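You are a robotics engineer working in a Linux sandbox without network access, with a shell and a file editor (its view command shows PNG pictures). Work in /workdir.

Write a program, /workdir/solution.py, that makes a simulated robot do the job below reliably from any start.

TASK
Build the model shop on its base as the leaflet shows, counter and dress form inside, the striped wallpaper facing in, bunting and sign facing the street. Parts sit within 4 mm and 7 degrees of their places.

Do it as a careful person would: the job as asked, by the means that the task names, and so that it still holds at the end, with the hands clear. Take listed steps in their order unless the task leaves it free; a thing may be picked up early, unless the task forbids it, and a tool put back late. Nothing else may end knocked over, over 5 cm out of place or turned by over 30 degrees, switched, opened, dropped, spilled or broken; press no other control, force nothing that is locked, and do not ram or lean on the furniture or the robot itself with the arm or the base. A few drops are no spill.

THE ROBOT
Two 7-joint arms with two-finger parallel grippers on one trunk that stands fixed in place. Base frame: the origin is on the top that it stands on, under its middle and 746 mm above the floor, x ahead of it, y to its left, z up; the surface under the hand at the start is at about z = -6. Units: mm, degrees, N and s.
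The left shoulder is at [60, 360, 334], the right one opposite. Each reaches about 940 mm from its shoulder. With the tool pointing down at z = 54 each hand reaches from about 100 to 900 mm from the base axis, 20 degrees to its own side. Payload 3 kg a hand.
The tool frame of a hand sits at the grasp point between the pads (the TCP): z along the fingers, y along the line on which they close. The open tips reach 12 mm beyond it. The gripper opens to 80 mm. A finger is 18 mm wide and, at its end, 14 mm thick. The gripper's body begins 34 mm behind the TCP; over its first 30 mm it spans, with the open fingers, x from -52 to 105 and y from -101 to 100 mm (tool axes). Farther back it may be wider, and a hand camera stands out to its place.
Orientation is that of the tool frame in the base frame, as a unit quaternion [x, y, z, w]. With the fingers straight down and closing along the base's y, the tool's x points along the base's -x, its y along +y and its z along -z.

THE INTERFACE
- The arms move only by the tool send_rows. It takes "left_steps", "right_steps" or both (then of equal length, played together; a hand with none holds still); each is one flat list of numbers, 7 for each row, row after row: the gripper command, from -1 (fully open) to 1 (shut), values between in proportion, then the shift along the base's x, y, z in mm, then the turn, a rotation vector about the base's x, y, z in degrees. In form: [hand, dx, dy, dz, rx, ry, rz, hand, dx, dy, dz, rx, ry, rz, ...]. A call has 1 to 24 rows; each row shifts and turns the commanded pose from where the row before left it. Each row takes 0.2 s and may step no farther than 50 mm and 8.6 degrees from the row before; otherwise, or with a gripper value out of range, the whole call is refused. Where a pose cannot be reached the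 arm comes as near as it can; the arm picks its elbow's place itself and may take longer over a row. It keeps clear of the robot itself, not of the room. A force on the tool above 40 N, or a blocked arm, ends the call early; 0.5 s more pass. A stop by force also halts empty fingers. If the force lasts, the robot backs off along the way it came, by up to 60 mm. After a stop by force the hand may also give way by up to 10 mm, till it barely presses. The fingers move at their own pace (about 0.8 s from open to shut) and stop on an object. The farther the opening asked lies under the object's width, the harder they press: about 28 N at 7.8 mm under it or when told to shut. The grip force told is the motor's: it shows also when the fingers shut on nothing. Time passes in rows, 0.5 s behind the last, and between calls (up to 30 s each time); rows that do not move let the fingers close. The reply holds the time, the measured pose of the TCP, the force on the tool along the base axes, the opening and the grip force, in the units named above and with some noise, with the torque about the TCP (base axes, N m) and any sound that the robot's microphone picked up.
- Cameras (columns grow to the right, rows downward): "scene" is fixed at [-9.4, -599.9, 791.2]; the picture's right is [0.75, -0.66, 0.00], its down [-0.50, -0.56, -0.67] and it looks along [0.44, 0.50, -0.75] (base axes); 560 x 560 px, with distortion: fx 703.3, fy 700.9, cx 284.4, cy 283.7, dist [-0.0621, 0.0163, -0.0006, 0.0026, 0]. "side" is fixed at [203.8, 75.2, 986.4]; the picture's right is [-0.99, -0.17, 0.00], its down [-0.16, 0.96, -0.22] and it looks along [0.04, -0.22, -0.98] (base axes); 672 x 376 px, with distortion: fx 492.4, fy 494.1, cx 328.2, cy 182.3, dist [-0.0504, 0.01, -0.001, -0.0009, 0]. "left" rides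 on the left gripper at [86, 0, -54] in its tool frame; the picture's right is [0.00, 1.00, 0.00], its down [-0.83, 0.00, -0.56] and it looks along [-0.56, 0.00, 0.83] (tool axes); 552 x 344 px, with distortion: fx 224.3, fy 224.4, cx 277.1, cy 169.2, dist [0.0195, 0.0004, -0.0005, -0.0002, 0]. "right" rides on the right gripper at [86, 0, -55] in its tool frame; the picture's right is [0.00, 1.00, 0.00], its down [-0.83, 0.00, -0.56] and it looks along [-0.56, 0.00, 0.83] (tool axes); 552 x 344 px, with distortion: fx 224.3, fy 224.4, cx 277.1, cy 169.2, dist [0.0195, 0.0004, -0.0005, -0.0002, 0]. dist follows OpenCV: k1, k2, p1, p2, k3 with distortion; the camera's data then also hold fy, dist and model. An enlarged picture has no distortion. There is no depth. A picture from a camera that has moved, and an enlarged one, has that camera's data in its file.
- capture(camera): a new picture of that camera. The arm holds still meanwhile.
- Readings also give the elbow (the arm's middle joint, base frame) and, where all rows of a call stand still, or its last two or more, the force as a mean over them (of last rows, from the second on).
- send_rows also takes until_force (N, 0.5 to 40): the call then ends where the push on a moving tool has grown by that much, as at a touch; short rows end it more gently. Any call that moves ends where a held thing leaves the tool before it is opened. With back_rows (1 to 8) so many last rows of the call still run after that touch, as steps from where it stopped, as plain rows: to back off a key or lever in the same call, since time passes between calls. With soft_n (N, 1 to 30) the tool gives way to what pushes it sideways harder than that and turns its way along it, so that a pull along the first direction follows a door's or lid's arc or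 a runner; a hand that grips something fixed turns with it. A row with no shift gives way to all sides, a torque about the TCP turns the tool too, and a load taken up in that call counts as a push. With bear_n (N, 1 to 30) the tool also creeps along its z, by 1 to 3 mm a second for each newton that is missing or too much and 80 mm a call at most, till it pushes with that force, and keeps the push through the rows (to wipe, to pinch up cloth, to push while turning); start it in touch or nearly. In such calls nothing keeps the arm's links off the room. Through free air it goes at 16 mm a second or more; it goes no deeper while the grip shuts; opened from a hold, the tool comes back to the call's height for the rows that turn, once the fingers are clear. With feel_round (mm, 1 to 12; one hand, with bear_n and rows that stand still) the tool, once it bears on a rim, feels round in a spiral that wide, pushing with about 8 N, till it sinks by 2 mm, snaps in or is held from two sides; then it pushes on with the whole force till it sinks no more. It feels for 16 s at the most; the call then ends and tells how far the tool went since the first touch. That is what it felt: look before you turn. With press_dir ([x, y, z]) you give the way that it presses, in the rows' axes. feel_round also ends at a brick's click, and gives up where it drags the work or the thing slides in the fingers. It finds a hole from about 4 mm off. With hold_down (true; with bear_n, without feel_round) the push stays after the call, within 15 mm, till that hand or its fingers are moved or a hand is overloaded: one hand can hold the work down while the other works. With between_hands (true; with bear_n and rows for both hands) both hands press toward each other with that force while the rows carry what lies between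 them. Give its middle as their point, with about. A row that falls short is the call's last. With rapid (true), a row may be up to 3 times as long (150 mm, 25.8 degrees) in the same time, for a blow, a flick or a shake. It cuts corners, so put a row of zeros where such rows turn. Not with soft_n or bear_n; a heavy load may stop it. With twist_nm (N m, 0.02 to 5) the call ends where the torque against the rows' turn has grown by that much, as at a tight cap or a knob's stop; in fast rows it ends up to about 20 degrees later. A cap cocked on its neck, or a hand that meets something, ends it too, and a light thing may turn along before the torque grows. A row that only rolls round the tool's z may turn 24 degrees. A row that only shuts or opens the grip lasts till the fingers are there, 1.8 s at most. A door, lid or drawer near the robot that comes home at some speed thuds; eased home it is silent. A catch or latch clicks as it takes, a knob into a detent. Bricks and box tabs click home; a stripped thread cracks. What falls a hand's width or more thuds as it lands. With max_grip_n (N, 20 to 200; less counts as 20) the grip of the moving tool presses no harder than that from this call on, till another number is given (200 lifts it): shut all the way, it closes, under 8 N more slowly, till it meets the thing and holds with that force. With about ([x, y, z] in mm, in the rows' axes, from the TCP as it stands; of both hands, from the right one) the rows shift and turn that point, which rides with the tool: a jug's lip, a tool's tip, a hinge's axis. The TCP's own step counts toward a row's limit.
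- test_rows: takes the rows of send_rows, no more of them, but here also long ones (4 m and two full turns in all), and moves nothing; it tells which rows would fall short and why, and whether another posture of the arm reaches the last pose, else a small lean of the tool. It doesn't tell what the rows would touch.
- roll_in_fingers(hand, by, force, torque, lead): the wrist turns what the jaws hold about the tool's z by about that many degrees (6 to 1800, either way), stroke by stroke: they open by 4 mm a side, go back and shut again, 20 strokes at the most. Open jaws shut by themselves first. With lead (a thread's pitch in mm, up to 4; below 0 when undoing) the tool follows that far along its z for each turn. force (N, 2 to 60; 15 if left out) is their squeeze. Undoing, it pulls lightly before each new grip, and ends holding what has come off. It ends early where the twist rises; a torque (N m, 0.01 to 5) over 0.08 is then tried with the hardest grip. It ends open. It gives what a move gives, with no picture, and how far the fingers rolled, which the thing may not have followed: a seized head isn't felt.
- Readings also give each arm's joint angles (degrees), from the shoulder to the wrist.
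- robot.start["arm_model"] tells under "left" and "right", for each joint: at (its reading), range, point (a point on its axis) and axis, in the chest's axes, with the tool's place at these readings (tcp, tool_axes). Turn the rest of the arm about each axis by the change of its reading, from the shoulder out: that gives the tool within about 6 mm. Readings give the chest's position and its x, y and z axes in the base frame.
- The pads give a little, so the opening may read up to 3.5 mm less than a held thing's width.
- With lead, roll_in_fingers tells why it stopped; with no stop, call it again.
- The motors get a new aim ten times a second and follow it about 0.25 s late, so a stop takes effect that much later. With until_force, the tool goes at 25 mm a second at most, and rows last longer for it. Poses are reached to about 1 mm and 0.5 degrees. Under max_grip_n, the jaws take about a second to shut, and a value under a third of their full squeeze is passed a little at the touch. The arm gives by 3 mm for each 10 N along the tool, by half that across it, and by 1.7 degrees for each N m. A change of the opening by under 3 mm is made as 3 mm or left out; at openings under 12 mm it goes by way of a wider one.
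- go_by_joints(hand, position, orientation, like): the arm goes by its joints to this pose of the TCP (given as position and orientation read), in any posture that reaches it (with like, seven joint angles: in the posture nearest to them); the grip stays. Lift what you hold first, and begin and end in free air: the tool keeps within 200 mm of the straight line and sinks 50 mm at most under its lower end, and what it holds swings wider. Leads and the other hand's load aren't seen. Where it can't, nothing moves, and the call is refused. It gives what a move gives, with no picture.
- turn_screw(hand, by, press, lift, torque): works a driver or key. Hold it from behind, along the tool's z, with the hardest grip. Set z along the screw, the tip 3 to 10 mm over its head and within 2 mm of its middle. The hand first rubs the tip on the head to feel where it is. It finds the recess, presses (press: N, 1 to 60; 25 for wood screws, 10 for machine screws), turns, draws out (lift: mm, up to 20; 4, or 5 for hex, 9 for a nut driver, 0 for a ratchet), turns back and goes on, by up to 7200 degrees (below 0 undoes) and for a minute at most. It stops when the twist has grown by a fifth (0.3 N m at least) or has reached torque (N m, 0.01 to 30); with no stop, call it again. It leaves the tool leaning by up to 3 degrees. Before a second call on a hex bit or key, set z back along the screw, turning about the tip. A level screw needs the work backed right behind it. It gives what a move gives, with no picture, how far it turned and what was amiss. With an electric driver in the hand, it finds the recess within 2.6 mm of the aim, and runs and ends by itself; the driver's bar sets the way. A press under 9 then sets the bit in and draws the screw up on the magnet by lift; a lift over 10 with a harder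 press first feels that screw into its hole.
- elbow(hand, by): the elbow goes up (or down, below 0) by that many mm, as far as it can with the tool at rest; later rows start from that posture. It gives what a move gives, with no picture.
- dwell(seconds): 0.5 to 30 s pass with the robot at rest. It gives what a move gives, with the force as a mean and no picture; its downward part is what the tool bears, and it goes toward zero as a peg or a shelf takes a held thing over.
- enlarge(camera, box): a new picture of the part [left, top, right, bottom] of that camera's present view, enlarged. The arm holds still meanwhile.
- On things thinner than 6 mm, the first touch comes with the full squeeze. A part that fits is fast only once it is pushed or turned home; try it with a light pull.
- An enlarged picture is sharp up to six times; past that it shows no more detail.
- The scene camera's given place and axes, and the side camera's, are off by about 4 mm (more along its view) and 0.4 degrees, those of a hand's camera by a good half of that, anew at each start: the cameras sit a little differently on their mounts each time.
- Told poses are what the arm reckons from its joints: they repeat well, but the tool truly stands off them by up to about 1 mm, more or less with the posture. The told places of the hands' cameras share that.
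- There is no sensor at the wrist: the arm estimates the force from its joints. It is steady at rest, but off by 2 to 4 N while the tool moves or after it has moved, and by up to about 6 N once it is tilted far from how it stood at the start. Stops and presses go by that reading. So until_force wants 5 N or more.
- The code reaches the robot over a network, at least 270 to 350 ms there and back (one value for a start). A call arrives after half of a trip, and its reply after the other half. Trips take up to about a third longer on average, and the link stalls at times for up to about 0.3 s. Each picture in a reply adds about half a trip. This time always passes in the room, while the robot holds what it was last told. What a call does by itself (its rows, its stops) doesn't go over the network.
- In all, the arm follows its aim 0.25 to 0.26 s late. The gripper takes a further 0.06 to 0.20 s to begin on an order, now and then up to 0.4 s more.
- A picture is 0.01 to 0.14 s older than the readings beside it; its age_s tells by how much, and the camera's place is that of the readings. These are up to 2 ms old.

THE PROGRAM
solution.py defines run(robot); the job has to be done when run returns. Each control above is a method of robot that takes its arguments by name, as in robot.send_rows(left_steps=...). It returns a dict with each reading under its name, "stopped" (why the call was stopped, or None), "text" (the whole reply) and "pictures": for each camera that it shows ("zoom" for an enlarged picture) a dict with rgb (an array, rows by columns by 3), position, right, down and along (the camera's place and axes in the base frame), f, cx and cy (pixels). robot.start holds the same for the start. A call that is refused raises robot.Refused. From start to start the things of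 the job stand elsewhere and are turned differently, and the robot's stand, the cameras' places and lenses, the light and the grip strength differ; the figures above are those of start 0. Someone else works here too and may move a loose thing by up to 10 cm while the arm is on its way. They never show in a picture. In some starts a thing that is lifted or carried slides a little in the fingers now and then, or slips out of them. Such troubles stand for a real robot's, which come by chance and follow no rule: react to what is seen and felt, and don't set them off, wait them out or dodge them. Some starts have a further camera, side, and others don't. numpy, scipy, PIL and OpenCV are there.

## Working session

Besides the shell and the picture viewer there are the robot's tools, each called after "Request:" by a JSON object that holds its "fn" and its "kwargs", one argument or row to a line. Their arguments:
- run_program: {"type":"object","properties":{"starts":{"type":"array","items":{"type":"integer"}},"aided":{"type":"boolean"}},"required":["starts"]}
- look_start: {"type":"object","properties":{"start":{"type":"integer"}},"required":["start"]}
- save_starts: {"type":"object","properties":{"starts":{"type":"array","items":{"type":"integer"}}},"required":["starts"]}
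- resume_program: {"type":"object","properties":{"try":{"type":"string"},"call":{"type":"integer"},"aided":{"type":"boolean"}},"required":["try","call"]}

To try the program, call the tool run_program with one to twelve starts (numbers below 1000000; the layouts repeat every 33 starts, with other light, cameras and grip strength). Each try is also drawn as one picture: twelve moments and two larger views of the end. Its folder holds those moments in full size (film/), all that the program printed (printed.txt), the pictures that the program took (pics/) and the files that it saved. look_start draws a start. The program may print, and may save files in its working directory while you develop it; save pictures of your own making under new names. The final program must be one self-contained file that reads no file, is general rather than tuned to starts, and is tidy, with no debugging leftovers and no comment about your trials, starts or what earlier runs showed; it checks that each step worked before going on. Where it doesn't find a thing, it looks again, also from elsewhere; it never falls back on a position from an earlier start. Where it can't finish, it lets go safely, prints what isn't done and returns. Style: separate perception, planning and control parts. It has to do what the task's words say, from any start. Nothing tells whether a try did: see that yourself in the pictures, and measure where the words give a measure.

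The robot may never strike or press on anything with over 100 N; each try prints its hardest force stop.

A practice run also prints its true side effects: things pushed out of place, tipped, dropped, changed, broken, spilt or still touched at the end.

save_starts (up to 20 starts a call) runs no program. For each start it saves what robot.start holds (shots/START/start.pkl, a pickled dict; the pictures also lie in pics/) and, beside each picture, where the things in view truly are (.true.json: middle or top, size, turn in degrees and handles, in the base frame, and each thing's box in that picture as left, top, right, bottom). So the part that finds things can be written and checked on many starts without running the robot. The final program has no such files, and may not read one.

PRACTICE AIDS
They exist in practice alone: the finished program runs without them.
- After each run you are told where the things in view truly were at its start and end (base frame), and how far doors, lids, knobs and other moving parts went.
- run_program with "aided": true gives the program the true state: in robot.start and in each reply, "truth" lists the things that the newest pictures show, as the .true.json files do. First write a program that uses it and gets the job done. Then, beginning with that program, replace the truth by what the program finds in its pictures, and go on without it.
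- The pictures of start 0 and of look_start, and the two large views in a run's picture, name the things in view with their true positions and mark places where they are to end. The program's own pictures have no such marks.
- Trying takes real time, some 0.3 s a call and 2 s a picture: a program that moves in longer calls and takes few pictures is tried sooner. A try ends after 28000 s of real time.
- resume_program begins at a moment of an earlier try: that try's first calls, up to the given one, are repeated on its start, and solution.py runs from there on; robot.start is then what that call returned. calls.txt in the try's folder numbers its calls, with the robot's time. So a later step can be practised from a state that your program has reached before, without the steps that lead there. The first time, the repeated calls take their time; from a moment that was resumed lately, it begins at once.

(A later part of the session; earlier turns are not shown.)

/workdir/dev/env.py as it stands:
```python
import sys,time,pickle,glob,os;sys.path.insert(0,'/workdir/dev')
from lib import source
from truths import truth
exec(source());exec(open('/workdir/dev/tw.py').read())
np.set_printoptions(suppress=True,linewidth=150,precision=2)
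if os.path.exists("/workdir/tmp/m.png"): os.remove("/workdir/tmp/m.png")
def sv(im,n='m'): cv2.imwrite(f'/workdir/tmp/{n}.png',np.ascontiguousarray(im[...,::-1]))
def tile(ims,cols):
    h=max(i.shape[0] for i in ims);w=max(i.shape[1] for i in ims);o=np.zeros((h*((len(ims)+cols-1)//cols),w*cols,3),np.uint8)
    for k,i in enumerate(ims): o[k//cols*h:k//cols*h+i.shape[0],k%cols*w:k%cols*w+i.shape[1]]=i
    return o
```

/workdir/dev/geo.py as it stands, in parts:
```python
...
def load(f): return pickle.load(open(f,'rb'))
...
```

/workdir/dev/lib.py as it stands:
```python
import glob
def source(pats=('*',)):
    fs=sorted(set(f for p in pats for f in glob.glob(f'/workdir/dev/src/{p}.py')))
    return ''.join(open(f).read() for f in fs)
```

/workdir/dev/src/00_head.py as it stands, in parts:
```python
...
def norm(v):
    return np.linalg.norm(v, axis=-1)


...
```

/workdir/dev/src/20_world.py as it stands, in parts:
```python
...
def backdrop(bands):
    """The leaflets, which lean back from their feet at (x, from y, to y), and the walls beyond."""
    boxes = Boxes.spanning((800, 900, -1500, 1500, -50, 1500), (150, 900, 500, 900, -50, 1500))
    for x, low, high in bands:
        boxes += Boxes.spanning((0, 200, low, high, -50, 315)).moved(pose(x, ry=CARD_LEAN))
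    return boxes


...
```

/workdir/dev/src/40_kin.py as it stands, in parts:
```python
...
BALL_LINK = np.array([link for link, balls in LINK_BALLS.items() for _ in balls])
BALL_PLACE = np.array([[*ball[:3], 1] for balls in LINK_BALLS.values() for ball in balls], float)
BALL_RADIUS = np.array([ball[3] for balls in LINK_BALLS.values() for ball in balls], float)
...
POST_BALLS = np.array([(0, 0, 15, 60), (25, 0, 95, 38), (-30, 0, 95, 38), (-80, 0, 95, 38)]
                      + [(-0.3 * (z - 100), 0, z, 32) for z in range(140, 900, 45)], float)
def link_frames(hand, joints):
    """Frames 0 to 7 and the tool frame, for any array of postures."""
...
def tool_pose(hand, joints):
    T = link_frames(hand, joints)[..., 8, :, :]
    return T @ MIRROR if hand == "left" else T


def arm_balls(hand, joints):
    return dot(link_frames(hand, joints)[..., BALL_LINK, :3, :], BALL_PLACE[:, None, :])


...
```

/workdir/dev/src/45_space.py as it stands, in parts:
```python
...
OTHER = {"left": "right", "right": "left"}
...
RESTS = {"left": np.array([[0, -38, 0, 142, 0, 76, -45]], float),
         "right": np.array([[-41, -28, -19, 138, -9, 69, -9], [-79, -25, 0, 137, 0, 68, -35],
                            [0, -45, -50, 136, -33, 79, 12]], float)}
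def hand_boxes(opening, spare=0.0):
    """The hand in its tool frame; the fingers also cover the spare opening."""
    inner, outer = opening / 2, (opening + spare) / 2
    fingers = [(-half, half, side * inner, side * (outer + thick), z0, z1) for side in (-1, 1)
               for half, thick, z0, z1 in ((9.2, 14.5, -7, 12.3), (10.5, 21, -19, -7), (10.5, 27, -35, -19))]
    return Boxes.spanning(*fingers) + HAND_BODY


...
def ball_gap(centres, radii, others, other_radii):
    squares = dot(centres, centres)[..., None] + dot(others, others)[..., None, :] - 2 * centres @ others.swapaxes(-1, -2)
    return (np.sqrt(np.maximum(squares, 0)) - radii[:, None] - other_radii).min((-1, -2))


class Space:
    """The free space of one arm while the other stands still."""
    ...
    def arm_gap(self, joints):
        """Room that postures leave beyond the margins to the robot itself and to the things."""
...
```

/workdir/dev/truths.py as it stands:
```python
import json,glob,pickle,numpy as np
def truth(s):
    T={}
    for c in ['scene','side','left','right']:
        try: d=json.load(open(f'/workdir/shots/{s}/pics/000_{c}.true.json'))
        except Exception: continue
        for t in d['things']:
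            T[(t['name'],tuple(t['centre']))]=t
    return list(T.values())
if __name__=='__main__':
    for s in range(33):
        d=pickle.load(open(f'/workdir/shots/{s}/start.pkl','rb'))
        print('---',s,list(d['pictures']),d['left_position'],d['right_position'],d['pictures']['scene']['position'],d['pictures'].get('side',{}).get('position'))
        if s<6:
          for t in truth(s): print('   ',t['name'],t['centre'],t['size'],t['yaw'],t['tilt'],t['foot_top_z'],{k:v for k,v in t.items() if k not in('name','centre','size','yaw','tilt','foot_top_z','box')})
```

```bash
cd /workdir; cat > tmp/p.py <<'EOF'
exec(open('/workdir/dev/env.py').read())
def pair(h,q,qo):
    A=arm_balls(h,q);B=arm_balls(OTHER[h],qo);d=norm(A[:,None]-B)-BALL_RADIUS[:,None]-BALL_RADIUS
    for k in np.argsort(d.ravel())[:3]:
        i,j=divmod(k,len(B));print(round(d[i,j]),BALL_LINK[i],BALL_PLACE[i,:3],BALL_LINK[j],BALL_PLACE[j,:3])
    S=Space(h,backdrop([]),qo,hand_boxes(80));print(S.arm_gap(np.array(q)), ball_gap(A[BALL_LINK>=2],BALL_RADIUS[BALL_LINK>=2],POST_BALLS[:,:3],POST_BALLS[:,3]))
pair('left',[41.3,73.7,76.4,57.,-67.6,100.9,6.],RESTS['right'][0])
pair('left',[40.1,63.3,66.7,58.9,-56.6,99.8,-1.3],RESTS['right'][0])
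print(link_frames('left',[41.3,73.7,76.4,57.,-67.6,100.9,6.])[:,:3,3])
EOF
python3 tmp/p.py; cat runs/008_start20/printed.txt | cut -c1-200 | head -20
```

```text
22 5 [ 0. 80.  0.] 2 [ 0.  0. 75.]
30 8 [  0.  77. -80.] 2 [ 0.  0. 75.]
33 8 [   0.   55. -122.] 2 [ 0.  0. 75.]
1.5532188768165867 226.45606592686744
30 8 [  0.  77. -80.] 2 [ 0.  0. 75.]
35 8 [  0.  77. -55.] 2 [ 0.  0. 75.]
50 8 [   0.   55. -122.] 2 [ 0.  0. 75.]
10.378174007385994 225.75758623559307
[[  60.    360.      0.  ]
 [  60.    360.    334.  ]
 [  60.    360.    334.  ]
 [ 287.86  159.82  422.69]
 [ 239.02   95.99  404.07]
 [ 275.69 -294.75  419.65]
 [ 275.69 -294.75  419.65]
 [ 266.39 -379.99  399.88]
 [ 266.32 -333.22  198.23]]
go right [ 0.1 -0.1  0.   0.1 -0.2 -0.1  0.2] [-0.5 -0.1 -0.5] 1.7
refused left [ 360 -330  280] it found no way there; nothing moved
go left [ 2.   0.3 -1.8  0.  -0.3 -0.1  0.4] [-0.7 -0.3  0.2] 4.3
push left [140.3, -192.6, 150.2] ['left hand out of reach, approached as far as the arm can: row 5 (row 5: the arm would meet the other arm; short by 9.0 mm and 0.0 degrees)']
go left [-0.1  0.1  0.1 -0.   0.   0.1 -0.1] [ 0.2  0.1 -0.3] 12.8
push left [100.3, -20.0, 150.1] ["left hand out of reach, approached as far as the arm can: row 12 (row 12: the arm would meet the robot's body; short by 15.0 mm and 0.0 degrees)"]
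refused left [ 360 -330  280] it found no way there; nothing moved
go left [-2.7  0.   2.7 -0.1  0.2  0.3  0. ] [-0.1  0.1 -0.4] 23.2
push left [140.0, -193.6, 149.8] ['left hand out of reach, approached as far as the arm can: row 5 (row 5: the arm would meet the other arm; short by 8.0 mm and 0.0 degrees)']
short [ -20.7  -15.8 -102.4] time: 29.1
left_position: [149.3, -145.8, 197.6]
left_orientation: [0.381, 0.925, 0.0, 0.0]
left_contact_force: [0.3, -0.6, -0.5]
left_wrist_torque: [-0.03, 0.08, 0.01]
left_width: 80.0
left_gripper_force: 0.1
left_joint angles: [52.8, 6.1, 27.2, 133.7, -4.2, 41.0, 38.2]
left_elbow: [94.1, 253.0, 641.1]
left hand out of reach, approached as far as the arm can: row 2 (row 2: the arm would meet the other arm; short by 28.0 mm and 0.0 degrees)
right_position: [399.9, -450.1, 449.4]
```

Request:
{"fn": "run_program", "kwargs": {
  "starts": [40,42,43,49,52,55,59,61,63,64],
  "aided": true
}}

```text
start 40: the program ran to its end; ended at 104 s after 67 calls; force stops 0; side effects: none; picture: runs/013_start40/film.png
truly, at the start (base frame, mm): shop base middle [308.0, -145.0, -2.0], turned -16.0 degrees; shop counter middle [315.0, -405.0, 7.0], turned -170.0 degrees; dress form stand middle [518.0, -65.0, 13.0], turned 163.0 degrees; dress form middle [257.0, -398.0, 8.0], turned 53.0 degrees; long shop wall middle [413.0, 57.0, 37.0], turned -87.0 degrees; short shop wall middle [270.0, 95.0, 37.0], turned -87.0 degrees; short shop wall middle [322.0, 5.0, 37.0], turned -87.0 degrees; gate panel middle [317.0, 93.0, 37.0], turned -87.0 degrees; window panel middle [366.0, 54.0, 37.0], turned -87.0 degrees; shop roof middle [308.0, -334.0, 0.0], turned -9.0 degrees; shop sign middle [224.0, 82.0, 13.0], turned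 -87.0 degrees; chimney middle [133.0, -250.0, 8.0], turned 25.0 degrees; rose pot middle [433.0, -267.0, 6.0], turned 169.0 degrees; rose pot middle [92.0, -247.0, 6.0], turned 66.0 degrees; street lamp middle [229.0, -1.0, 40.0], turned -87.0 degrees; shop leaflet middle [644.0, -178.0, 122.0], turned -98.0 degrees
truly, at the end (base frame, mm): shop base middle [308.0, -145.0, -2.0], turned -16.0 degrees; shop counter middle [315.0, -405.0, 7.0], turned -170.0 degrees; dress form stand middle [518.0, -65.0, 13.0], turned 163.0 degrees; dress form middle [257.0, -398.0, 8.0], turned 53.0 degrees; long shop wall middle [413.0, 57.0, 37.0], turned -87.0 degrees; short shop wall middle [270.0, 95.0, 37.0], turned -87.0 degrees; short shop wall middle [322.0, 5.0, 37.0], turned -87.0 degrees; gate panel middle [317.0, 93.0, 37.0], turned -87.0 degrees; window panel middle [366.0, 54.0, 37.0], turned -87.0 degrees; shop roof middle [308.0, -334.0, 0.0], turned -9.0 degrees; shop sign middle [224.0, 82.0, 13.0], turned -87.0 degrees; chimney middle [133.0, -250.0, 8.0], turned 25.0 degrees; rose pot middle [433.0, -267.0, 6.0], turned 169.0 degrees; rose pot middle [92.0, -247.0, 6.0], turned 66.0 degrees; street lamp middle [229.0, -1.0, 40.0], turned -87.0 degrees; wall rack middle [320.0, 51.0, -2.0], turned -87.0 degrees
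GO off 6.100902196865874 None [ 24.  -4.  16. 161.   9.  34.  12.] [18.4, -4.0, 22.3, 161.3, 10.1, 34.0, 11.4]
right 31.000000000000004
left 26.6

start 42: the program ran to its end; ended at 103 s after 64 calls; force stops 0; side effects: none; picture: runs/013_start42/film.png
truly, at the start (base frame, mm): shop base middle [363.0, -320.0, -2.0], turned -86.0 degrees; shop counter middle [102.0, -485.0, 7.0], turned 139.0 degrees; dress form stand middle [500.0, -157.0, 14.0], turned -52.0 degrees; dress form middle [265.0, -393.0, 8.0], turned 17.0 degrees; long shop wall middle [515.0, -30.0, 38.0], turned -89.0 degrees; short shop wall middle [371.0, 14.0, 38.0], turned -89.0 degrees; short shop wall middle [421.0, -80.0, 38.0], turned -89.0 degrees; gate panel middle [419.0, 10.0, 38.0], turned -89.0 degrees; window panel middle [467.0, -31.0, 38.0], turned -89.0 degrees; shop roof middle [532.0, -419.0, 0.0], turned 63.0 degrees; shop sign middle [324.0, 3.0, 14.0], turned -89.0 degrees; chimney middle [403.0, -538.0, 8.0], turned 107.0 degrees; rose pot middle [334.0, -461.0, 7.0], turned -175.0 degrees; rose pot middle [182.0, -230.0, 7.0], turned -116.0 degrees; street lamp middle [326.0, -82.0, 41.0], turned -89.0 degrees; wall rack middle [420.0, -32.0, -2.0], turned -89.0 degrees
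truly, at the end (base frame, mm): shop base middle [363.0, -320.0, -2.0], turned -86.0 degrees; shop counter middle [102.0, -485.0, 7.0], turned 139.0 degrees; dress form stand middle [500.0, -157.0, 14.0], turned -52.0 degrees; dress form middle [265.0, -393.0, 8.0], turned 17.0 degrees; long shop wall middle [515.0, -30.0, 38.0], turned -89.0 degrees; short shop wall middle [371.0, 14.0, 38.0], turned -89.0 degrees; short shop wall middle [421.0, -80.0, 38.0], turned -89.0 degrees; gate panel middle [419.0, 10.0, 38.0], turned -89.0 degrees; window panel middle [467.0, -31.0, 38.0], turned -89.0 degrees; shop roof middle [532.0, -419.0, 0.0], turned 63.0 degrees; shop sign middle [324.0, 3.0, 14.0], turned -89.0 degrees; chimney middle [403.0, -538.0, 8.0], turned 107.0 degrees; rose pot middle [334.0, -461.0, 7.0], turned -175.0 degrees; rose pot middle [182.0, -230.0, 7.0], turned -116.0 degrees; street lamp middle [326.0, -82.0, 41.0], turned -89.0 degrees; wall rack middle [420.0, -32.0, -2.0], turned -89.0 degrees
GO off 7.2807417857689 None [-16.  -3.  -9. 144. -72.  41. -60.] [-9.2, -3.2, -16.2, 143.4, -72.0, 41.5, -59.9]
GO off 10.790482065479784 None [-15.   3.  37. 160. -49.  41. -24.] [-4.5, 2.6, 26.7, 160.4, -48.1, 40.4, -24.4]
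right 27.700000000000003
left 27.4

start 43: the program ran to its end; ended at 100 s after 62 calls; force stops 0; side effects: none; picture: runs/013_start43/film.png
truly, at the start (base frame, mm): shop base middle [272.0, -303.0, 1.0], turned 161.0 degrees; shop counter middle [304.0, -466.0, 9.0], turned -18.0 degrees; dress form stand middle [330.0, 13.0, 15.0], turned -123.0 degrees; dress form middle [539.0, -286.0, 10.0], turned -114.0 degrees; long shop wall middle [437.0, -97.0, 37.0], turned -90.0 degrees; short shop wall middle [308.0, -54.0, 37.0], turned -90.0 degrees; short shop wall middle [351.0, -140.0, 37.0], turned -90.0 degrees; gate panel middle [351.0, -59.0, 37.0], turned -90.0 degrees; window panel middle [394.0, -97.0, 37.0], turned -90.0 degrees; shop roof middle [440.0, -420.0, 3.0], turned -82.0 degrees; shop sign middle [265.0, -64.0, 15.0], turned -90.0 degrees; chimney middle [130.0, -457.0, 10.0], turned 117.0 degrees; rose pot middle [362.0, -549.0, 9.0], turned 20.0 degrees; rose pot middle [232.0, -566.0, 9.0], turned 157.0 degrees; street lamp middle [265.0, -140.0, 40.0], turned -90.0 degrees; book page middle [439.0, -698.0, 7.0], turned -88.0 degrees
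truly, at the end (base frame, mm): shop base middle [272.0, -303.0, 1.0], turned 161.0 degrees; shop counter middle [304.0, -466.0, 9.0], turned -18.0 degrees; dress form stand middle [330.0, 13.0, 15.0], turned -123.0 degrees; dress form middle [539.0, -286.0, 10.0], turned -114.0 degrees; long shop wall middle [437.0, -97.0, 37.0], turned -90.0 degrees; short shop wall middle [308.0, -54.0, 37.0], turned -90.0 degrees; short shop wall middle [351.0, -140.0, 37.0], turned -90.0 degrees; gate panel middle [351.0, -59.0, 37.0], turned -90.0 degrees; window panel middle [394.0, -97.0, 37.0], turned -90.0 degrees; shop roof middle [440.0, -420.0, 3.0], turned -82.0 degrees; shop sign middle [265.0, -64.0, 15.0], turned -90.0 degrees; chimney middle [130.0, -457.0, 10.0], turned 117.0 degrees; rose pot middle [362.0, -549.0, 9.0], turned 20.0 degrees; rose pot middle [232.0, -566.0, 9.0], turned 157.0 degrees; street lamp middle [265.0, -140.0, 40.0], turned -90.0 degrees; wall rack middle [351.0, -97.0, 1.0], turned -90.0 degrees
GO off 17.350687578821027 None [ 15.  -1. -23. 158.  16.  61. -90.] [-2.0, -0.6, -5.7, 158.2, 15.9, 61.7, -90.1]
right 31.2
left 23.199999999999996

start 49: the program ran to its end; ended at 99 s after 66 calls; force stops 0; side effects: none; picture: runs/013_start49/film.png
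truly, at the start (base frame, mm): shop base middle [243.0, -352.0, 2.0], turned -15.0 degrees; shop counter middle [172.0, -490.0, 10.0], turned -121.0 degrees; dress form stand middle [526.0, -63.0, 16.0], turned 122.0 degrees; dress form middle [463.0, -448.0, 11.0], turned 171.0 degrees; long shop wall middle [412.0, -43.0, 38.0], turned -82.0 degrees; short shop wall middle [278.0, -18.0, 38.0], turned -82.0 degrees; short shop wall middle [332.0, -97.0, 38.0], turned -82.0 degrees; gate panel middle [321.0, -17.0, 38.0], turned -82.0 degrees; window panel middle [369.0, -49.0, 38.0], turned -82.0 degrees; shop roof middle [511.0, -273.0, 3.0], turned -51.0 degrees; shop sign middle [236.0, -33.0, 16.0], turned -82.0 degrees; chimney middle [274.0, -214.0, 10.0], turned 13.0 degrees; rose pot middle [508.0, -402.0, 9.0], turned -41.0 degrees; rose pot middle [468.0, -75.0, 9.0], turned 173.0 degrees; street lamp middle [247.0, -109.0, 41.0], turned -82.0 degrees; shop leaflet middle [716.0, -257.0, 118.0], turned -85.0 degrees
truly, at the end (base frame, mm): shop base middle [243.0, -352.0, 2.0], turned -15.0 degrees; shop counter middle [172.0, -490.0, 10.0], turned -121.0 degrees; dress form stand middle [526.0, -63.0, 16.0], turned 122.0 degrees; dress form middle [463.0, -448.0, 11.0], turned 171.0 degrees; long shop wall middle [412.0, -43.0, 38.0], turned -82.0 degrees; short shop wall middle [278.0, -18.0, 38.0], turned -82.0 degrees; short shop wall middle [332.0, -97.0, 38.0], turned -82.0 degrees; gate panel middle [321.0, -17.0, 38.0], turned -82.0 degrees; window panel middle [369.0, -49.0, 38.0], turned -82.0 degrees; shop roof middle [511.0, -273.0, 3.0], turned -51.0 degrees; shop sign middle [236.0, -33.0, 16.0], turned -82.0 degrees; chimney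 middle [274.0, -214.0, 10.0], turned 13.0 degrees; rose pot middle [508.0, -402.0, 9.0], turned -41.0 degrees; rose pot middle [468.0, -75.0, 9.0], turned 173.0 degrees; street lamp middle [247.0, -109.0, 41.0], turned -82.0 degrees; wall rack middle [326.0, -55.0, 2.0], turned -82.0 degrees
right 30.1
noview left 0
REFUSED go_by_joints {'hand': 'left', 'position': [243.0, -317.2, 87.8], 'like': [46.7, 45.2, 24.4, 107.6, -42.4, 4.1, -168.0], 'orientation': [-0.7, 0.7, -0.2, -0.2]} it found no way there; nothing moved
REFUSED go_by_joints {'hand': 'left', 'position': [243.0, -317.2, 87.8], 'like': [46.7, 45.2, 24.4, 107.6, -42.4, 4.1, -168.0], 'orientation': [-0.7, 0.7, -0.2, -0.2]} it found no way there; nothing moved
REFUSED go_by_joints {'hand': 'left', 'position': [243.0, -317.2, 87.8], 'like': [46.7, 45.2, 24.4, 107.6, -42.4, 4.1, -168.0], 'orientation': [-0.7, 0.7, -0.2, -0.2]} it found no way there; nothing moved
REFUSED go_by_joints {'hand': 'left', 'position': [243.0, -317.2, 87.8], 'like': [46.7, 45.2, 24.4, 107.6, -42.4, 4.1, -168.0], 'orientation': [-0.7, 0.7, -0.2, -0.2]} it found no way there; nothing moved
no free way for the left arm [  45.6   47.8   26.4  100.1  -31.5   17.4 -105.3] [  46.7   45.2   24.4  107.6  -42.4    4.1 -168. ] [18.3 25.8]
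left 22.700000000000003

start 52: the program ran to its end; ended at 107 s after 61 calls; force stops 0; side effects: none; picture: runs/013_start52/film.png
truly, at the start (base frame, mm): shop base middle [286.0, -427.0, 4.0], turned -97.0 degrees; shop counter middle [442.0, -527.0, 13.0], turned 58.0 degrees; dress form stand middle [157.0, -490.0, 19.0], turned -179.0 degrees; dress form middle [250.0, -581.0, 13.0], turned 39.0 degrees; long shop wall middle [348.0, -198.0, 41.0], turned -106.0 degrees; short shop wall middle [232.0, -120.0, 41.0], turned -106.0 degrees; short shop wall middle [250.0, -217.0, 41.0], turned -106.0 degrees; gate panel middle [273.0, -136.0, 41.0], turned -106.0 degrees; window panel middle [305.0, -186.0, 41.0], turned -106.0 degrees; shop roof middle [412.0, -402.0, 6.0], turned -98.0 degrees; shop sign middle [186.0, -117.0, 19.0], turned -106.0 degrees; chimney middle [487.0, -511.0, 13.0], turned 132.0 degrees; rose pot middle [152.0, -540.0, 12.0], turned 54.0 degrees; rose pot middle [485.0, -186.0, 12.0], turned 104.0 degrees; street lamp middle [165.0, -193.0, 44.0], turned -106.0 degrees; shop leaflet middle [627.0, -420.0, 127.0], turned -90.0 degrees
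truly, at the end (base frame, mm): shop base middle [286.0, -427.0, 4.0], turned -97.0 degrees; shop counter middle [442.0, -527.0, 13.0], turned 58.0 degrees; dress form stand middle [157.0, -490.0, 19.0], turned -179.0 degrees; dress form middle [250.0, -581.0, 13.0], turned 39.0 degrees; long shop wall middle [348.0, -198.0, 41.0], turned -106.0 degrees; short shop wall middle [232.0, -120.0, 41.0], turned -106.0 degrees; short shop wall middle [250.0, -217.0, 41.0], turned -106.0 degrees; gate panel middle [273.0, -136.0, 41.0], turned -106.0 degrees; window panel middle [305.0, -186.0, 41.0], turned -106.0 degrees; shop roof middle [412.0, -402.0, 6.0], turned -98.0 degrees; shop sign middle [186.0, -117.0, 19.0], turned -106.0 degrees; chimney middle [487.0, -511.0, 13.0], turned 132.0 degrees; rose pot middle [152.0, -540.0, 12.0], turned 54.0 degrees; rose pot middle [485.0, -186.0, 12.0], turned 104.0 degrees; street lamp middle [165.0, -193.0, 44.0], turned -106.0 degrees; wall rack middle [262.0, -174.0, 4.0], turned -106.0 degrees
right 32.3
noview left 0
noview left 2
left 24.400000000000006

start 55: the program ran to its end; ended at 98 s after 66 calls; force stops 0; side effects: none; picture: runs/013_start55/film.png
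truly, at the start (base frame, mm): shop base middle [310.0, -141.0, 3.0], turned -97.0 degrees; shop counter middle [206.0, -102.0, 11.0], turned -32.0 degrees; dress form stand middle [216.0, 45.0, 17.0], turned 150.0 degrees; dress form middle [356.0, -285.0, 12.0], turned -157.0 degrees; long shop wall middle [465.0, 105.0, 39.0], turned -95.0 degrees; short shop wall middle [343.0, 159.0, 39.0], turned -95.0 degrees; short shop wall middle [377.0, 71.0, 39.0], turned -95.0 degrees; gate panel middle [384.0, 150.0, 39.0], turned -95.0 degrees; window panel middle [423.0, 109.0, 39.0], turned -95.0 degrees; shop roof middle [488.0, -141.0, 5.0], turned -84.0 degrees; shop sign middle [299.0, 154.0, 17.0], turned -95.0 degrees; chimney middle [302.0, -321.0, 12.0], turned -117.0 degrees; rose pot middle [190.0, -156.0, 11.0], turned -133.0 degrees; rose pot middle [418.0, -140.0, 11.0], turned 74.0 degrees; street lamp middle [292.0, 79.0, 41.0], turned -95.0 degrees; shop leaflet middle [637.0, -143.0, 123.0], turned -86.0 degrees
truly, at the end (base frame, mm): shop base middle [310.0, -141.0, 3.0], turned -97.0 degrees; shop counter middle [206.0, -102.0, 11.0], turned -32.0 degrees; dress form stand middle [216.0, 45.0, 17.0], turned 150.0 degrees; dress form middle [356.0, -285.0, 12.0], turned -157.0 degrees; long shop wall middle [465.0, 105.0, 39.0], turned -95.0 degrees; short shop wall middle [343.0, 159.0, 39.0], turned -95.0 degrees; short shop wall middle [377.0, 71.0, 39.0], turned -95.0 degrees; gate panel middle [384.0, 150.0, 39.0], turned -95.0 degrees; window panel middle [423.0, 109.0, 39.0], turned -95.0 degrees; shop roof middle [488.0, -141.0, 5.0], turned -84.0 degrees; shop sign middle [299.0, 154.0, 17.0], turned -95.0 degrees; chimney middle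 [302.0, -321.0, 12.0], turned -117.0 degrees; rose pot middle [190.0, -156.0, 11.0], turned -133.0 degrees; rose pot middle [418.0, -140.0, 11.0], turned 74.0 degrees; street lamp middle [292.0, 79.0, 41.0], turned -95.0 degrees; wall rack middle [381.0, 113.0, 3.0], turned -95.0 degrees
GO off 6.0012609686285785 None [ 21.  -4.  20. 161.  10.  35.  12.] [15.1, -4.2, 25.7, 160.4, 10.4, 35.4, 11.4]
right 26.0
left 26.099999999999994
GO off 7.705947794649916 None [ -18.   -5.   52.  145.    6.   39. -156.] [-10.2, -4.2, 44.2, 144.4, 4.4, 38.9, -154.5]

start 59: the program ran to its end; ended at 107 s after 68 calls; force stops 0; side effects: none; picture: runs/013_start59/film.png
truly, at the start (base frame, mm): shop base middle [180.0, -155.0, 3.0], turned -75.0 degrees; shop counter middle [321.0, -336.0, 12.0], turned -125.0 degrees; dress form stand middle [476.0, -111.0, 18.0], turned 5.0 degrees; dress form middle [315.0, -147.0, 13.0], turned -99.0 degrees; long shop wall middle [430.0, 97.0, 42.0], turned -76.0 degrees; short shop wall middle [285.0, 109.0, 42.0], turned -76.0 degrees; short shop wall middle [352.0, 30.0, 42.0], turned -76.0 degrees; gate panel middle [331.0, 115.0, 42.0], turned -76.0 degrees; window panel middle [385.0, 86.0, 42.0], turned -76.0 degrees; shop roof middle [473.0, -276.0, 5.0], turned 84.0 degrees; shop sign middle [242.0, 88.0, 18.0], turned -76.0 degrees; chimney middle [320.0, -90.0, 12.0], turned 19.0 degrees; rose pot middle [342.0, -258.0, 11.0], turned -95.0 degrees; rose pot middle [163.0, -318.0, 11.0], turned 176.0 degrees; street lamp middle [262.0, 8.0, 45.0], turned -76.0 degrees; shop leaflet middle [641.0, -240.0, 123.0], turned -94.0 degrees
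truly, at the end (base frame, mm): shop base middle [180.0, -155.0, 3.0], turned -75.0 degrees; shop counter middle [321.0, -336.0, 12.0], turned -125.0 degrees; dress form stand middle [476.0, -111.0, 18.0], turned 5.0 degrees; dress form middle [315.0, -147.0, 13.0], turned -99.0 degrees; long shop wall middle [430.0, 97.0, 42.0], turned -76.0 degrees; short shop wall middle [285.0, 109.0, 42.0], turned -76.0 degrees; short shop wall middle [352.0, 30.0, 42.0], turned -76.0 degrees; gate panel middle [331.0, 115.0, 42.0], turned -76.0 degrees; window panel middle [385.0, 86.0, 42.0], turned -76.0 degrees; shop roof middle [473.0, -276.0, 5.0], turned 84.0 degrees; shop sign middle [242.0, 88.0, 18.0], turned -76.0 degrees; chimney middle [320.0, -90.0, 12.0], turned 19.0 degrees; rose pot middle [342.0, -258.0, 11.0], turned -95.0 degrees; rose pot middle [163.0, -318.0, 11.0], turned 176.0 degrees; street lamp middle [262.0, 8.0, 45.0], turned -76.0 degrees; wall rack middle [341.0, 75.0, 3.0], turned -76.0 degrees
right 32.599999999999994
left 25.30000000000001

start 61: the program ran to its end; ended at 93 s after 63 calls; force stops 0; side effects: none; picture: runs/013_start61/film.png
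truly, at the start (base frame, mm): shop base middle [239.0, -374.0, 1.0], turned 173.0 degrees; shop counter middle [460.0, -564.0, 10.0], turned 145.0 degrees; dress form stand middle [112.0, -154.0, 16.0], turned 155.0 degrees; dress form middle [250.0, -269.0, 10.0], turned -25.0 degrees; long shop wall middle [478.0, -133.0, 39.0], turned -114.0 degrees; short shop wall middle [371.0, -36.0, 39.0], turned -114.0 degrees; short shop wall middle [375.0, -138.0, 39.0], turned -114.0 degrees; gate panel middle [410.0, -59.0, 39.0], turned -114.0 degrees; window panel middle [436.0, -115.0, 39.0], turned -114.0 degrees; shop roof middle [367.0, -267.0, 3.0], turned -7.0 degrees; shop sign middle [325.0, -27.0, 16.0], turned -114.0 degrees; chimney middle [94.0, -501.0, 10.0], turned 174.0 degrees; rose pot middle [329.0, -514.0, 9.0], turned -120.0 degrees; rose pot middle [374.0, -336.0, 9.0], turned 131.0 degrees; street lamp middle [292.0, -101.0, 42.0], turned -114.0 degrees; book page middle [354.0, -719.0, 7.0], turned -95.0 degrees
truly, at the end (base frame, mm): shop base middle [239.0, -374.0, 1.0], turned 173.0 degrees; shop counter middle [460.0, -564.0, 10.0], turned 145.0 degrees; dress form stand middle [112.0, -154.0, 16.0], turned 155.0 degrees; dress form middle [250.0, -269.0, 10.0], turned -25.0 degrees; long shop wall middle [478.0, -133.0, 39.0], turned -114.0 degrees; short shop wall middle [371.0, -36.0, 39.0], turned -114.0 degrees; short shop wall middle [375.0, -138.0, 39.0], turned -114.0 degrees; gate panel middle [410.0, -59.0, 39.0], turned -114.0 degrees; window panel middle [436.0, -115.0, 39.0], turned -114.0 degrees; shop roof middle [367.0, -267.0, 3.0], turned -7.0 degrees; shop sign middle [325.0, -27.0, 16.0], turned -114.0 degrees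; chimney middle [94.0, -501.0, 10.0], turned 174.0 degrees; rose pot middle [329.0, -514.0, 9.0], turned -120.0 degrees; rose pot middle [374.0, -336.0, 9.0], turned 131.0 degrees; street lamp middle [292.0, -101.0, 42.0], turned -114.0 degrees; wall rack middle [394.0, -96.0, 1.0], turned -114.0 degrees
GO off 9.014763728190681 None [ -2.   3. -41. 169.  43.  55.   6.] [-11.2, 2.8, -32.4, 169.1, 42.9, 54.1, 6.2]
right 28.799999999999997
noview left 0
REFUSED go_by_joints {'hand': 'left', 'position': [239.0, -339.2, 87.6], 'like': [47.8, 47.9, 25.4, 102.8, -42.3, 6.8, -168.0], 'orientation': [-0.7, 0.7, -0.2, -0.2]} it found no way there; nothing moved
REFUSED go_by_joints {'hand': 'left', 'position': [239.0, -339.2, 87.6], 'like': [47.8, 47.9, 25.4, 102.8, -42.3, 6.8, -168.0], 'orientation': [-0.7, 0.7, -0.2, -0.2]} it found no way there; nothing moved
REFUSED go_by_joints {'hand': 'left', 'position': [239.0, -339.2, 87.6], 'like': [47.8, 47.9, 25.4, 102.8, -42.3, 6.8, -168.0], 'orientation': [-0.7, 0.7, -0.2, -0.2]} it found no way there; nothing moved
REFUSED go_by_joints {'hand': 'left', 'position': [239.0, -339.2, 87.6], 'like': [47.8, 47.9, 25.4, 102.8, -42.3, 6.8, -168.0], 'orientation': [-0.7, 0.7, -0.2, -0.2]} it found no way there; nothing moved
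no free way for the left arm [  48.4   50.4   25.3   94.7  -29.7   20.  -105.8] [  47.8   47.9   25.4  102.8  -42.3    6.8 -168. ] [10.6 11.8]
left 20.699999999999996

start 63: the program ran to its end; ended at 102 s after 66 calls; force stops 0; side effects: none; picture: runs/013_start63/film.png
truly, at the start (base frame, mm): shop base middle [329.0, -118.0, 2.0], turned -75.0 degrees; shop counter middle [210.0, -9.0, 10.0], turned 69.0 degrees; dress form stand middle [191.0, 120.0, 17.0], turned -31.0 degrees; dress form middle [141.0, -105.0, 11.0], turned -159.0 degrees; long shop wall middle [516.0, 159.0, 40.0], turned -69.0 degrees; short shop wall middle [372.0, 153.0, 40.0], turned -69.0 degrees; short shop wall middle [447.0, 84.0, 40.0], turned -69.0 degrees; gate panel middle [416.0, 165.0, 40.0], turned -69.0 degrees; window panel middle [473.0, 143.0, 40.0], turned -69.0 degrees; shop roof middle [500.0, -268.0, 4.0], turned -90.0 degrees; shop sign middle [332.0, 127.0, 17.0], turned -69.0 degrees; chimney middle [455.0, -37.0, 11.0], turned 156.0 degrees; rose pot middle [361.0, -270.0, 10.0], turned -27.0 degrees; rose pot middle [415.0, -337.0, 10.0], turned 129.0 degrees; street lamp middle [361.0, 51.0, 43.0], turned -69.0 degrees; shop leaflet middle [697.0, -118.0, 124.0], turned -84.0 degrees
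truly, at the end (base frame, mm): shop base middle [329.0, -118.0, 2.0], turned -75.0 degrees; shop counter middle [210.0, -9.0, 10.0], turned 69.0 degrees; dress form stand middle [191.0, 120.0, 17.0], turned -31.0 degrees; dress form middle [141.0, -105.0, 11.0], turned -159.0 degrees; long shop wall middle [516.0, 159.0, 40.0], turned -69.0 degrees; short shop wall middle [372.0, 153.0, 40.0], turned -69.0 degrees; short shop wall middle [447.0, 84.0, 40.0], turned -69.0 degrees; gate panel middle [416.0, 165.0, 40.0], turned -69.0 degrees; window panel middle [473.0, 143.0, 40.0], turned -69.0 degrees; shop roof middle [500.0, -268.0, 4.0], turned -90.0 degrees; shop sign middle [332.0, 127.0, 17.0], turned -69.0 degrees; chimney middle [455.0, -37.0, 11.0], turned 156.0 degrees; rose pot middle [361.0, -270.0, 10.0], turned -27.0 degrees; rose pot middle [415.0, -337.0, 10.0], turned 129.0 degrees; street lamp middle [361.0, 51.0, 43.0], turned -69.0 degrees; wall rack middle [431.0, 127.0, 2.0], turned -69.0 degrees
GO off 8.365257620856758 None [  12.    2.   28.  161. -140.   14.  -24.] [20.1, 1.5, 19.8, 160.9, -140.4, 14.3, -23.8]
right 29.3
left 26.200000000000003

start 64: the program ran to its end; ended at 96 s after 63 calls; force stops 0; side effects: none; picture: runs/013_start64/film.png
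truly, at the start (base frame, mm): shop base middle [283.0, -195.0, 6.0], turned -103.0 degrees; shop counter middle [126.0, -58.0, 15.0], turned 55.0 degrees; dress form stand middle [426.0, -313.0, 21.0], turned 117.0 degrees; dress form middle [166.0, -253.0, 15.0], turned -80.0 degrees; long shop wall middle [372.0, 47.0, 45.0], turned -107.0 degrees; short shop wall middle [252.0, 133.0, 45.0], turned -107.0 degrees; short shop wall middle [269.0, 30.0, 45.0], turned -107.0 degrees; gate panel middle [295.0, 114.0, 45.0], turned -107.0 degrees; window panel middle [328.0, 61.0, 45.0], turned -107.0 degrees; shop roof middle [459.0, -217.0, 8.0], turned -3.0 degrees; shop sign middle [204.0, 137.0, 21.0], turned -107.0 degrees; chimney middle [184.0, -328.0, 15.0], turned 14.0 degrees; rose pot middle [423.0, -364.0, 14.0], turned -90.0 degrees; rose pot middle [352.0, -342.0, 14.0], turned -8.0 degrees; street lamp middle [180.0, 57.0, 48.0], turned -107.0 degrees; book page middle [349.0, -551.0, 13.0], turned -94.0 degrees
truly, at the end (base frame, mm): shop base middle [283.0, -195.0, 6.0], turned -103.0 degrees; shop counter middle [126.0, -58.0, 15.0], turned 55.0 degrees; dress form stand middle [426.0, -313.0, 21.0], turned 117.0 degrees; dress form middle [166.0, -253.0, 15.0], turned -80.0 degrees; long shop wall middle [372.0, 47.0, 45.0], turned -107.0 degrees; short shop wall middle [252.0, 133.0, 45.0], turned -107.0 degrees; short shop wall middle [269.0, 30.0, 45.0], turned -107.0 degrees; gate panel middle [295.0, 114.0, 45.0], turned -107.0 degrees; window panel middle [328.0, 61.0, 45.0], turned -107.0 degrees; shop roof middle [459.0, -217.0, 8.0], turned -3.0 degrees; shop sign middle [204.0, 137.0, 21.0], turned -107.0 degrees; chimney middle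 [184.0, -328.0, 15.0], turned 14.0 degrees; rose pot middle [423.0, -364.0, 14.0], turned -90.0 degrees; rose pot middle [352.0, -342.0, 14.0], turned -8.0 degrees; street lamp middle [180.0, 57.0, 48.0], turned -107.0 degrees; wall rack middle [283.0, 74.0, 6.0], turned -107.0 degrees
GO off 7.856560027303477 None [ -26.    1.   45.  162. -139.   -8.  -66.] [-17.8, 0.9, 38.2, 161.2, -142.6, -8.0, -61.5]
right 29.9
left 24.400000000000006
```

```bash
cd /workdir; cat > tmp/p.py <<'EOF'
exec(open('/workdir/dev/env.py').read())
def pair(h,q,qo):
    A=arm_balls(h,q);B=arm_balls(OTHER[h],qo);d=norm(A[:,None]-B)-BALL_RADIUS[:,None]-BALL_RADIUS
    for k in np.argsort(d.ravel())[:2]:
        i,j=divmod(k,len(B));print(round(d[i,j]),BALL_LINK[i],BALL_PLACE[i,:3],BALL_LINK[j],BALL_PLACE[j,:3])
    print(tool_pose(h,q)[:3], link_frames(h,q)[[4,5,7],:3,3])
pair('left',[46.7,45.2,24.4,107.6,-42.4,4.1,-168.],RESTS['right'][0])
pair('left',[47.8,47.9,25.4,102.8,-42.3,6.8,-168.],RESTS['right'][0])
pair('left',[48.4,50.4,25.3,94.7,-29.7,20.,-105.8],RESTS['right'][0])
d=pickle.load(open('shots/0/start.pkl','rb'));print([j['range'] for j in d['arm_model']['left']['joints']] if 'joints' in d['arm_model']['left'] else d['arm_model']['left'])
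EOF
python3 tmp/p.py
```

```text
46 8 [  0. -77. -55.] 0 [  0.   0. 105.]
49 8 [  0. -77. -55.] 1 [   0.    0. -170.]
[[  -0.     -1.      0.    243.37]
 [  -0.87    0.     -0.5  -317.1 ]
 [   0.5    -0.     -0.87   88.01]] [[ 225.28  134.91  503.35]
 [ 261.56 -139.09  224.31]
 [ 243.23 -213.65  267.31]]
32 8 [  0. -77. -55.] 0 [  0.   0. 105.]
35 8 [  0. -77. -55.] 1 [   0.    0. -170.]
[[   0.     -1.      0.    239.45]
 [  -0.87   -0.     -0.5  -339.33]
 [   0.5    -0.     -0.87   87.96]] [[ 224.84  125.52  490.56]
 [ 257.51 -161.29  224.23]
 [ 239.24 -235.85  267.24]]
69 5 [ 0. 80.  0.] 2 [ 0.  0. 75.]
78 6 [88. 35.  0.] 2 [ 0.  0. 75.]
[[   0.97   -0.24    0.01  282.34]
 [  -0.22   -0.9    -0.37 -346.89]
 [   0.1     0.36   -0.93   79.24]] [[ 226.85  118.96  477.96]
 [ 277.37 -188.63  239.  ]
 [ 279.88 -270.35  271.56]]
{'at': [21.11, 8.6, 7.31, 110.02, -1.25, 61.42, 28.93], 'range': [[-164.0, 164.0], [-99.0, 99.0], [-164.0, 164.0], [6.0, 174.0], [-164.0, 164.0], [-33.0, 179.0], [-209.0, 119.0]], 'point': [[60.0, 360.0, 0.0], [60.0, 360.0, 0.0], [104.1, 343.0, 312.5], [175.8, 304.1, 300.2], [506.4, 123.4, 189.2], [506.4, 123.4, 189.2], [583.5, 80.8, 82.3]], 'axis': [[0.0, 0.0, -1.0], [0.3601, 0.9329, 0.0], [-0.1395, 0.0538, -0.9888], [0.4745, 0.8801, -0.019], [-0.7689, 0.4249, 0.4778], [0.4837, 0.8752, 0.0001], [-0.0006, 0.0002, 1.0]], 'slides': [False, False, False, False, False, False, False], 'tcp': [583.5, 80.8, -17.7], 'tool_axes': [[-1.0, 0.0, -0.0006], [0.0, 1.0, -0.0002], [0.0006, -0.0002, -1.0]]}
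```

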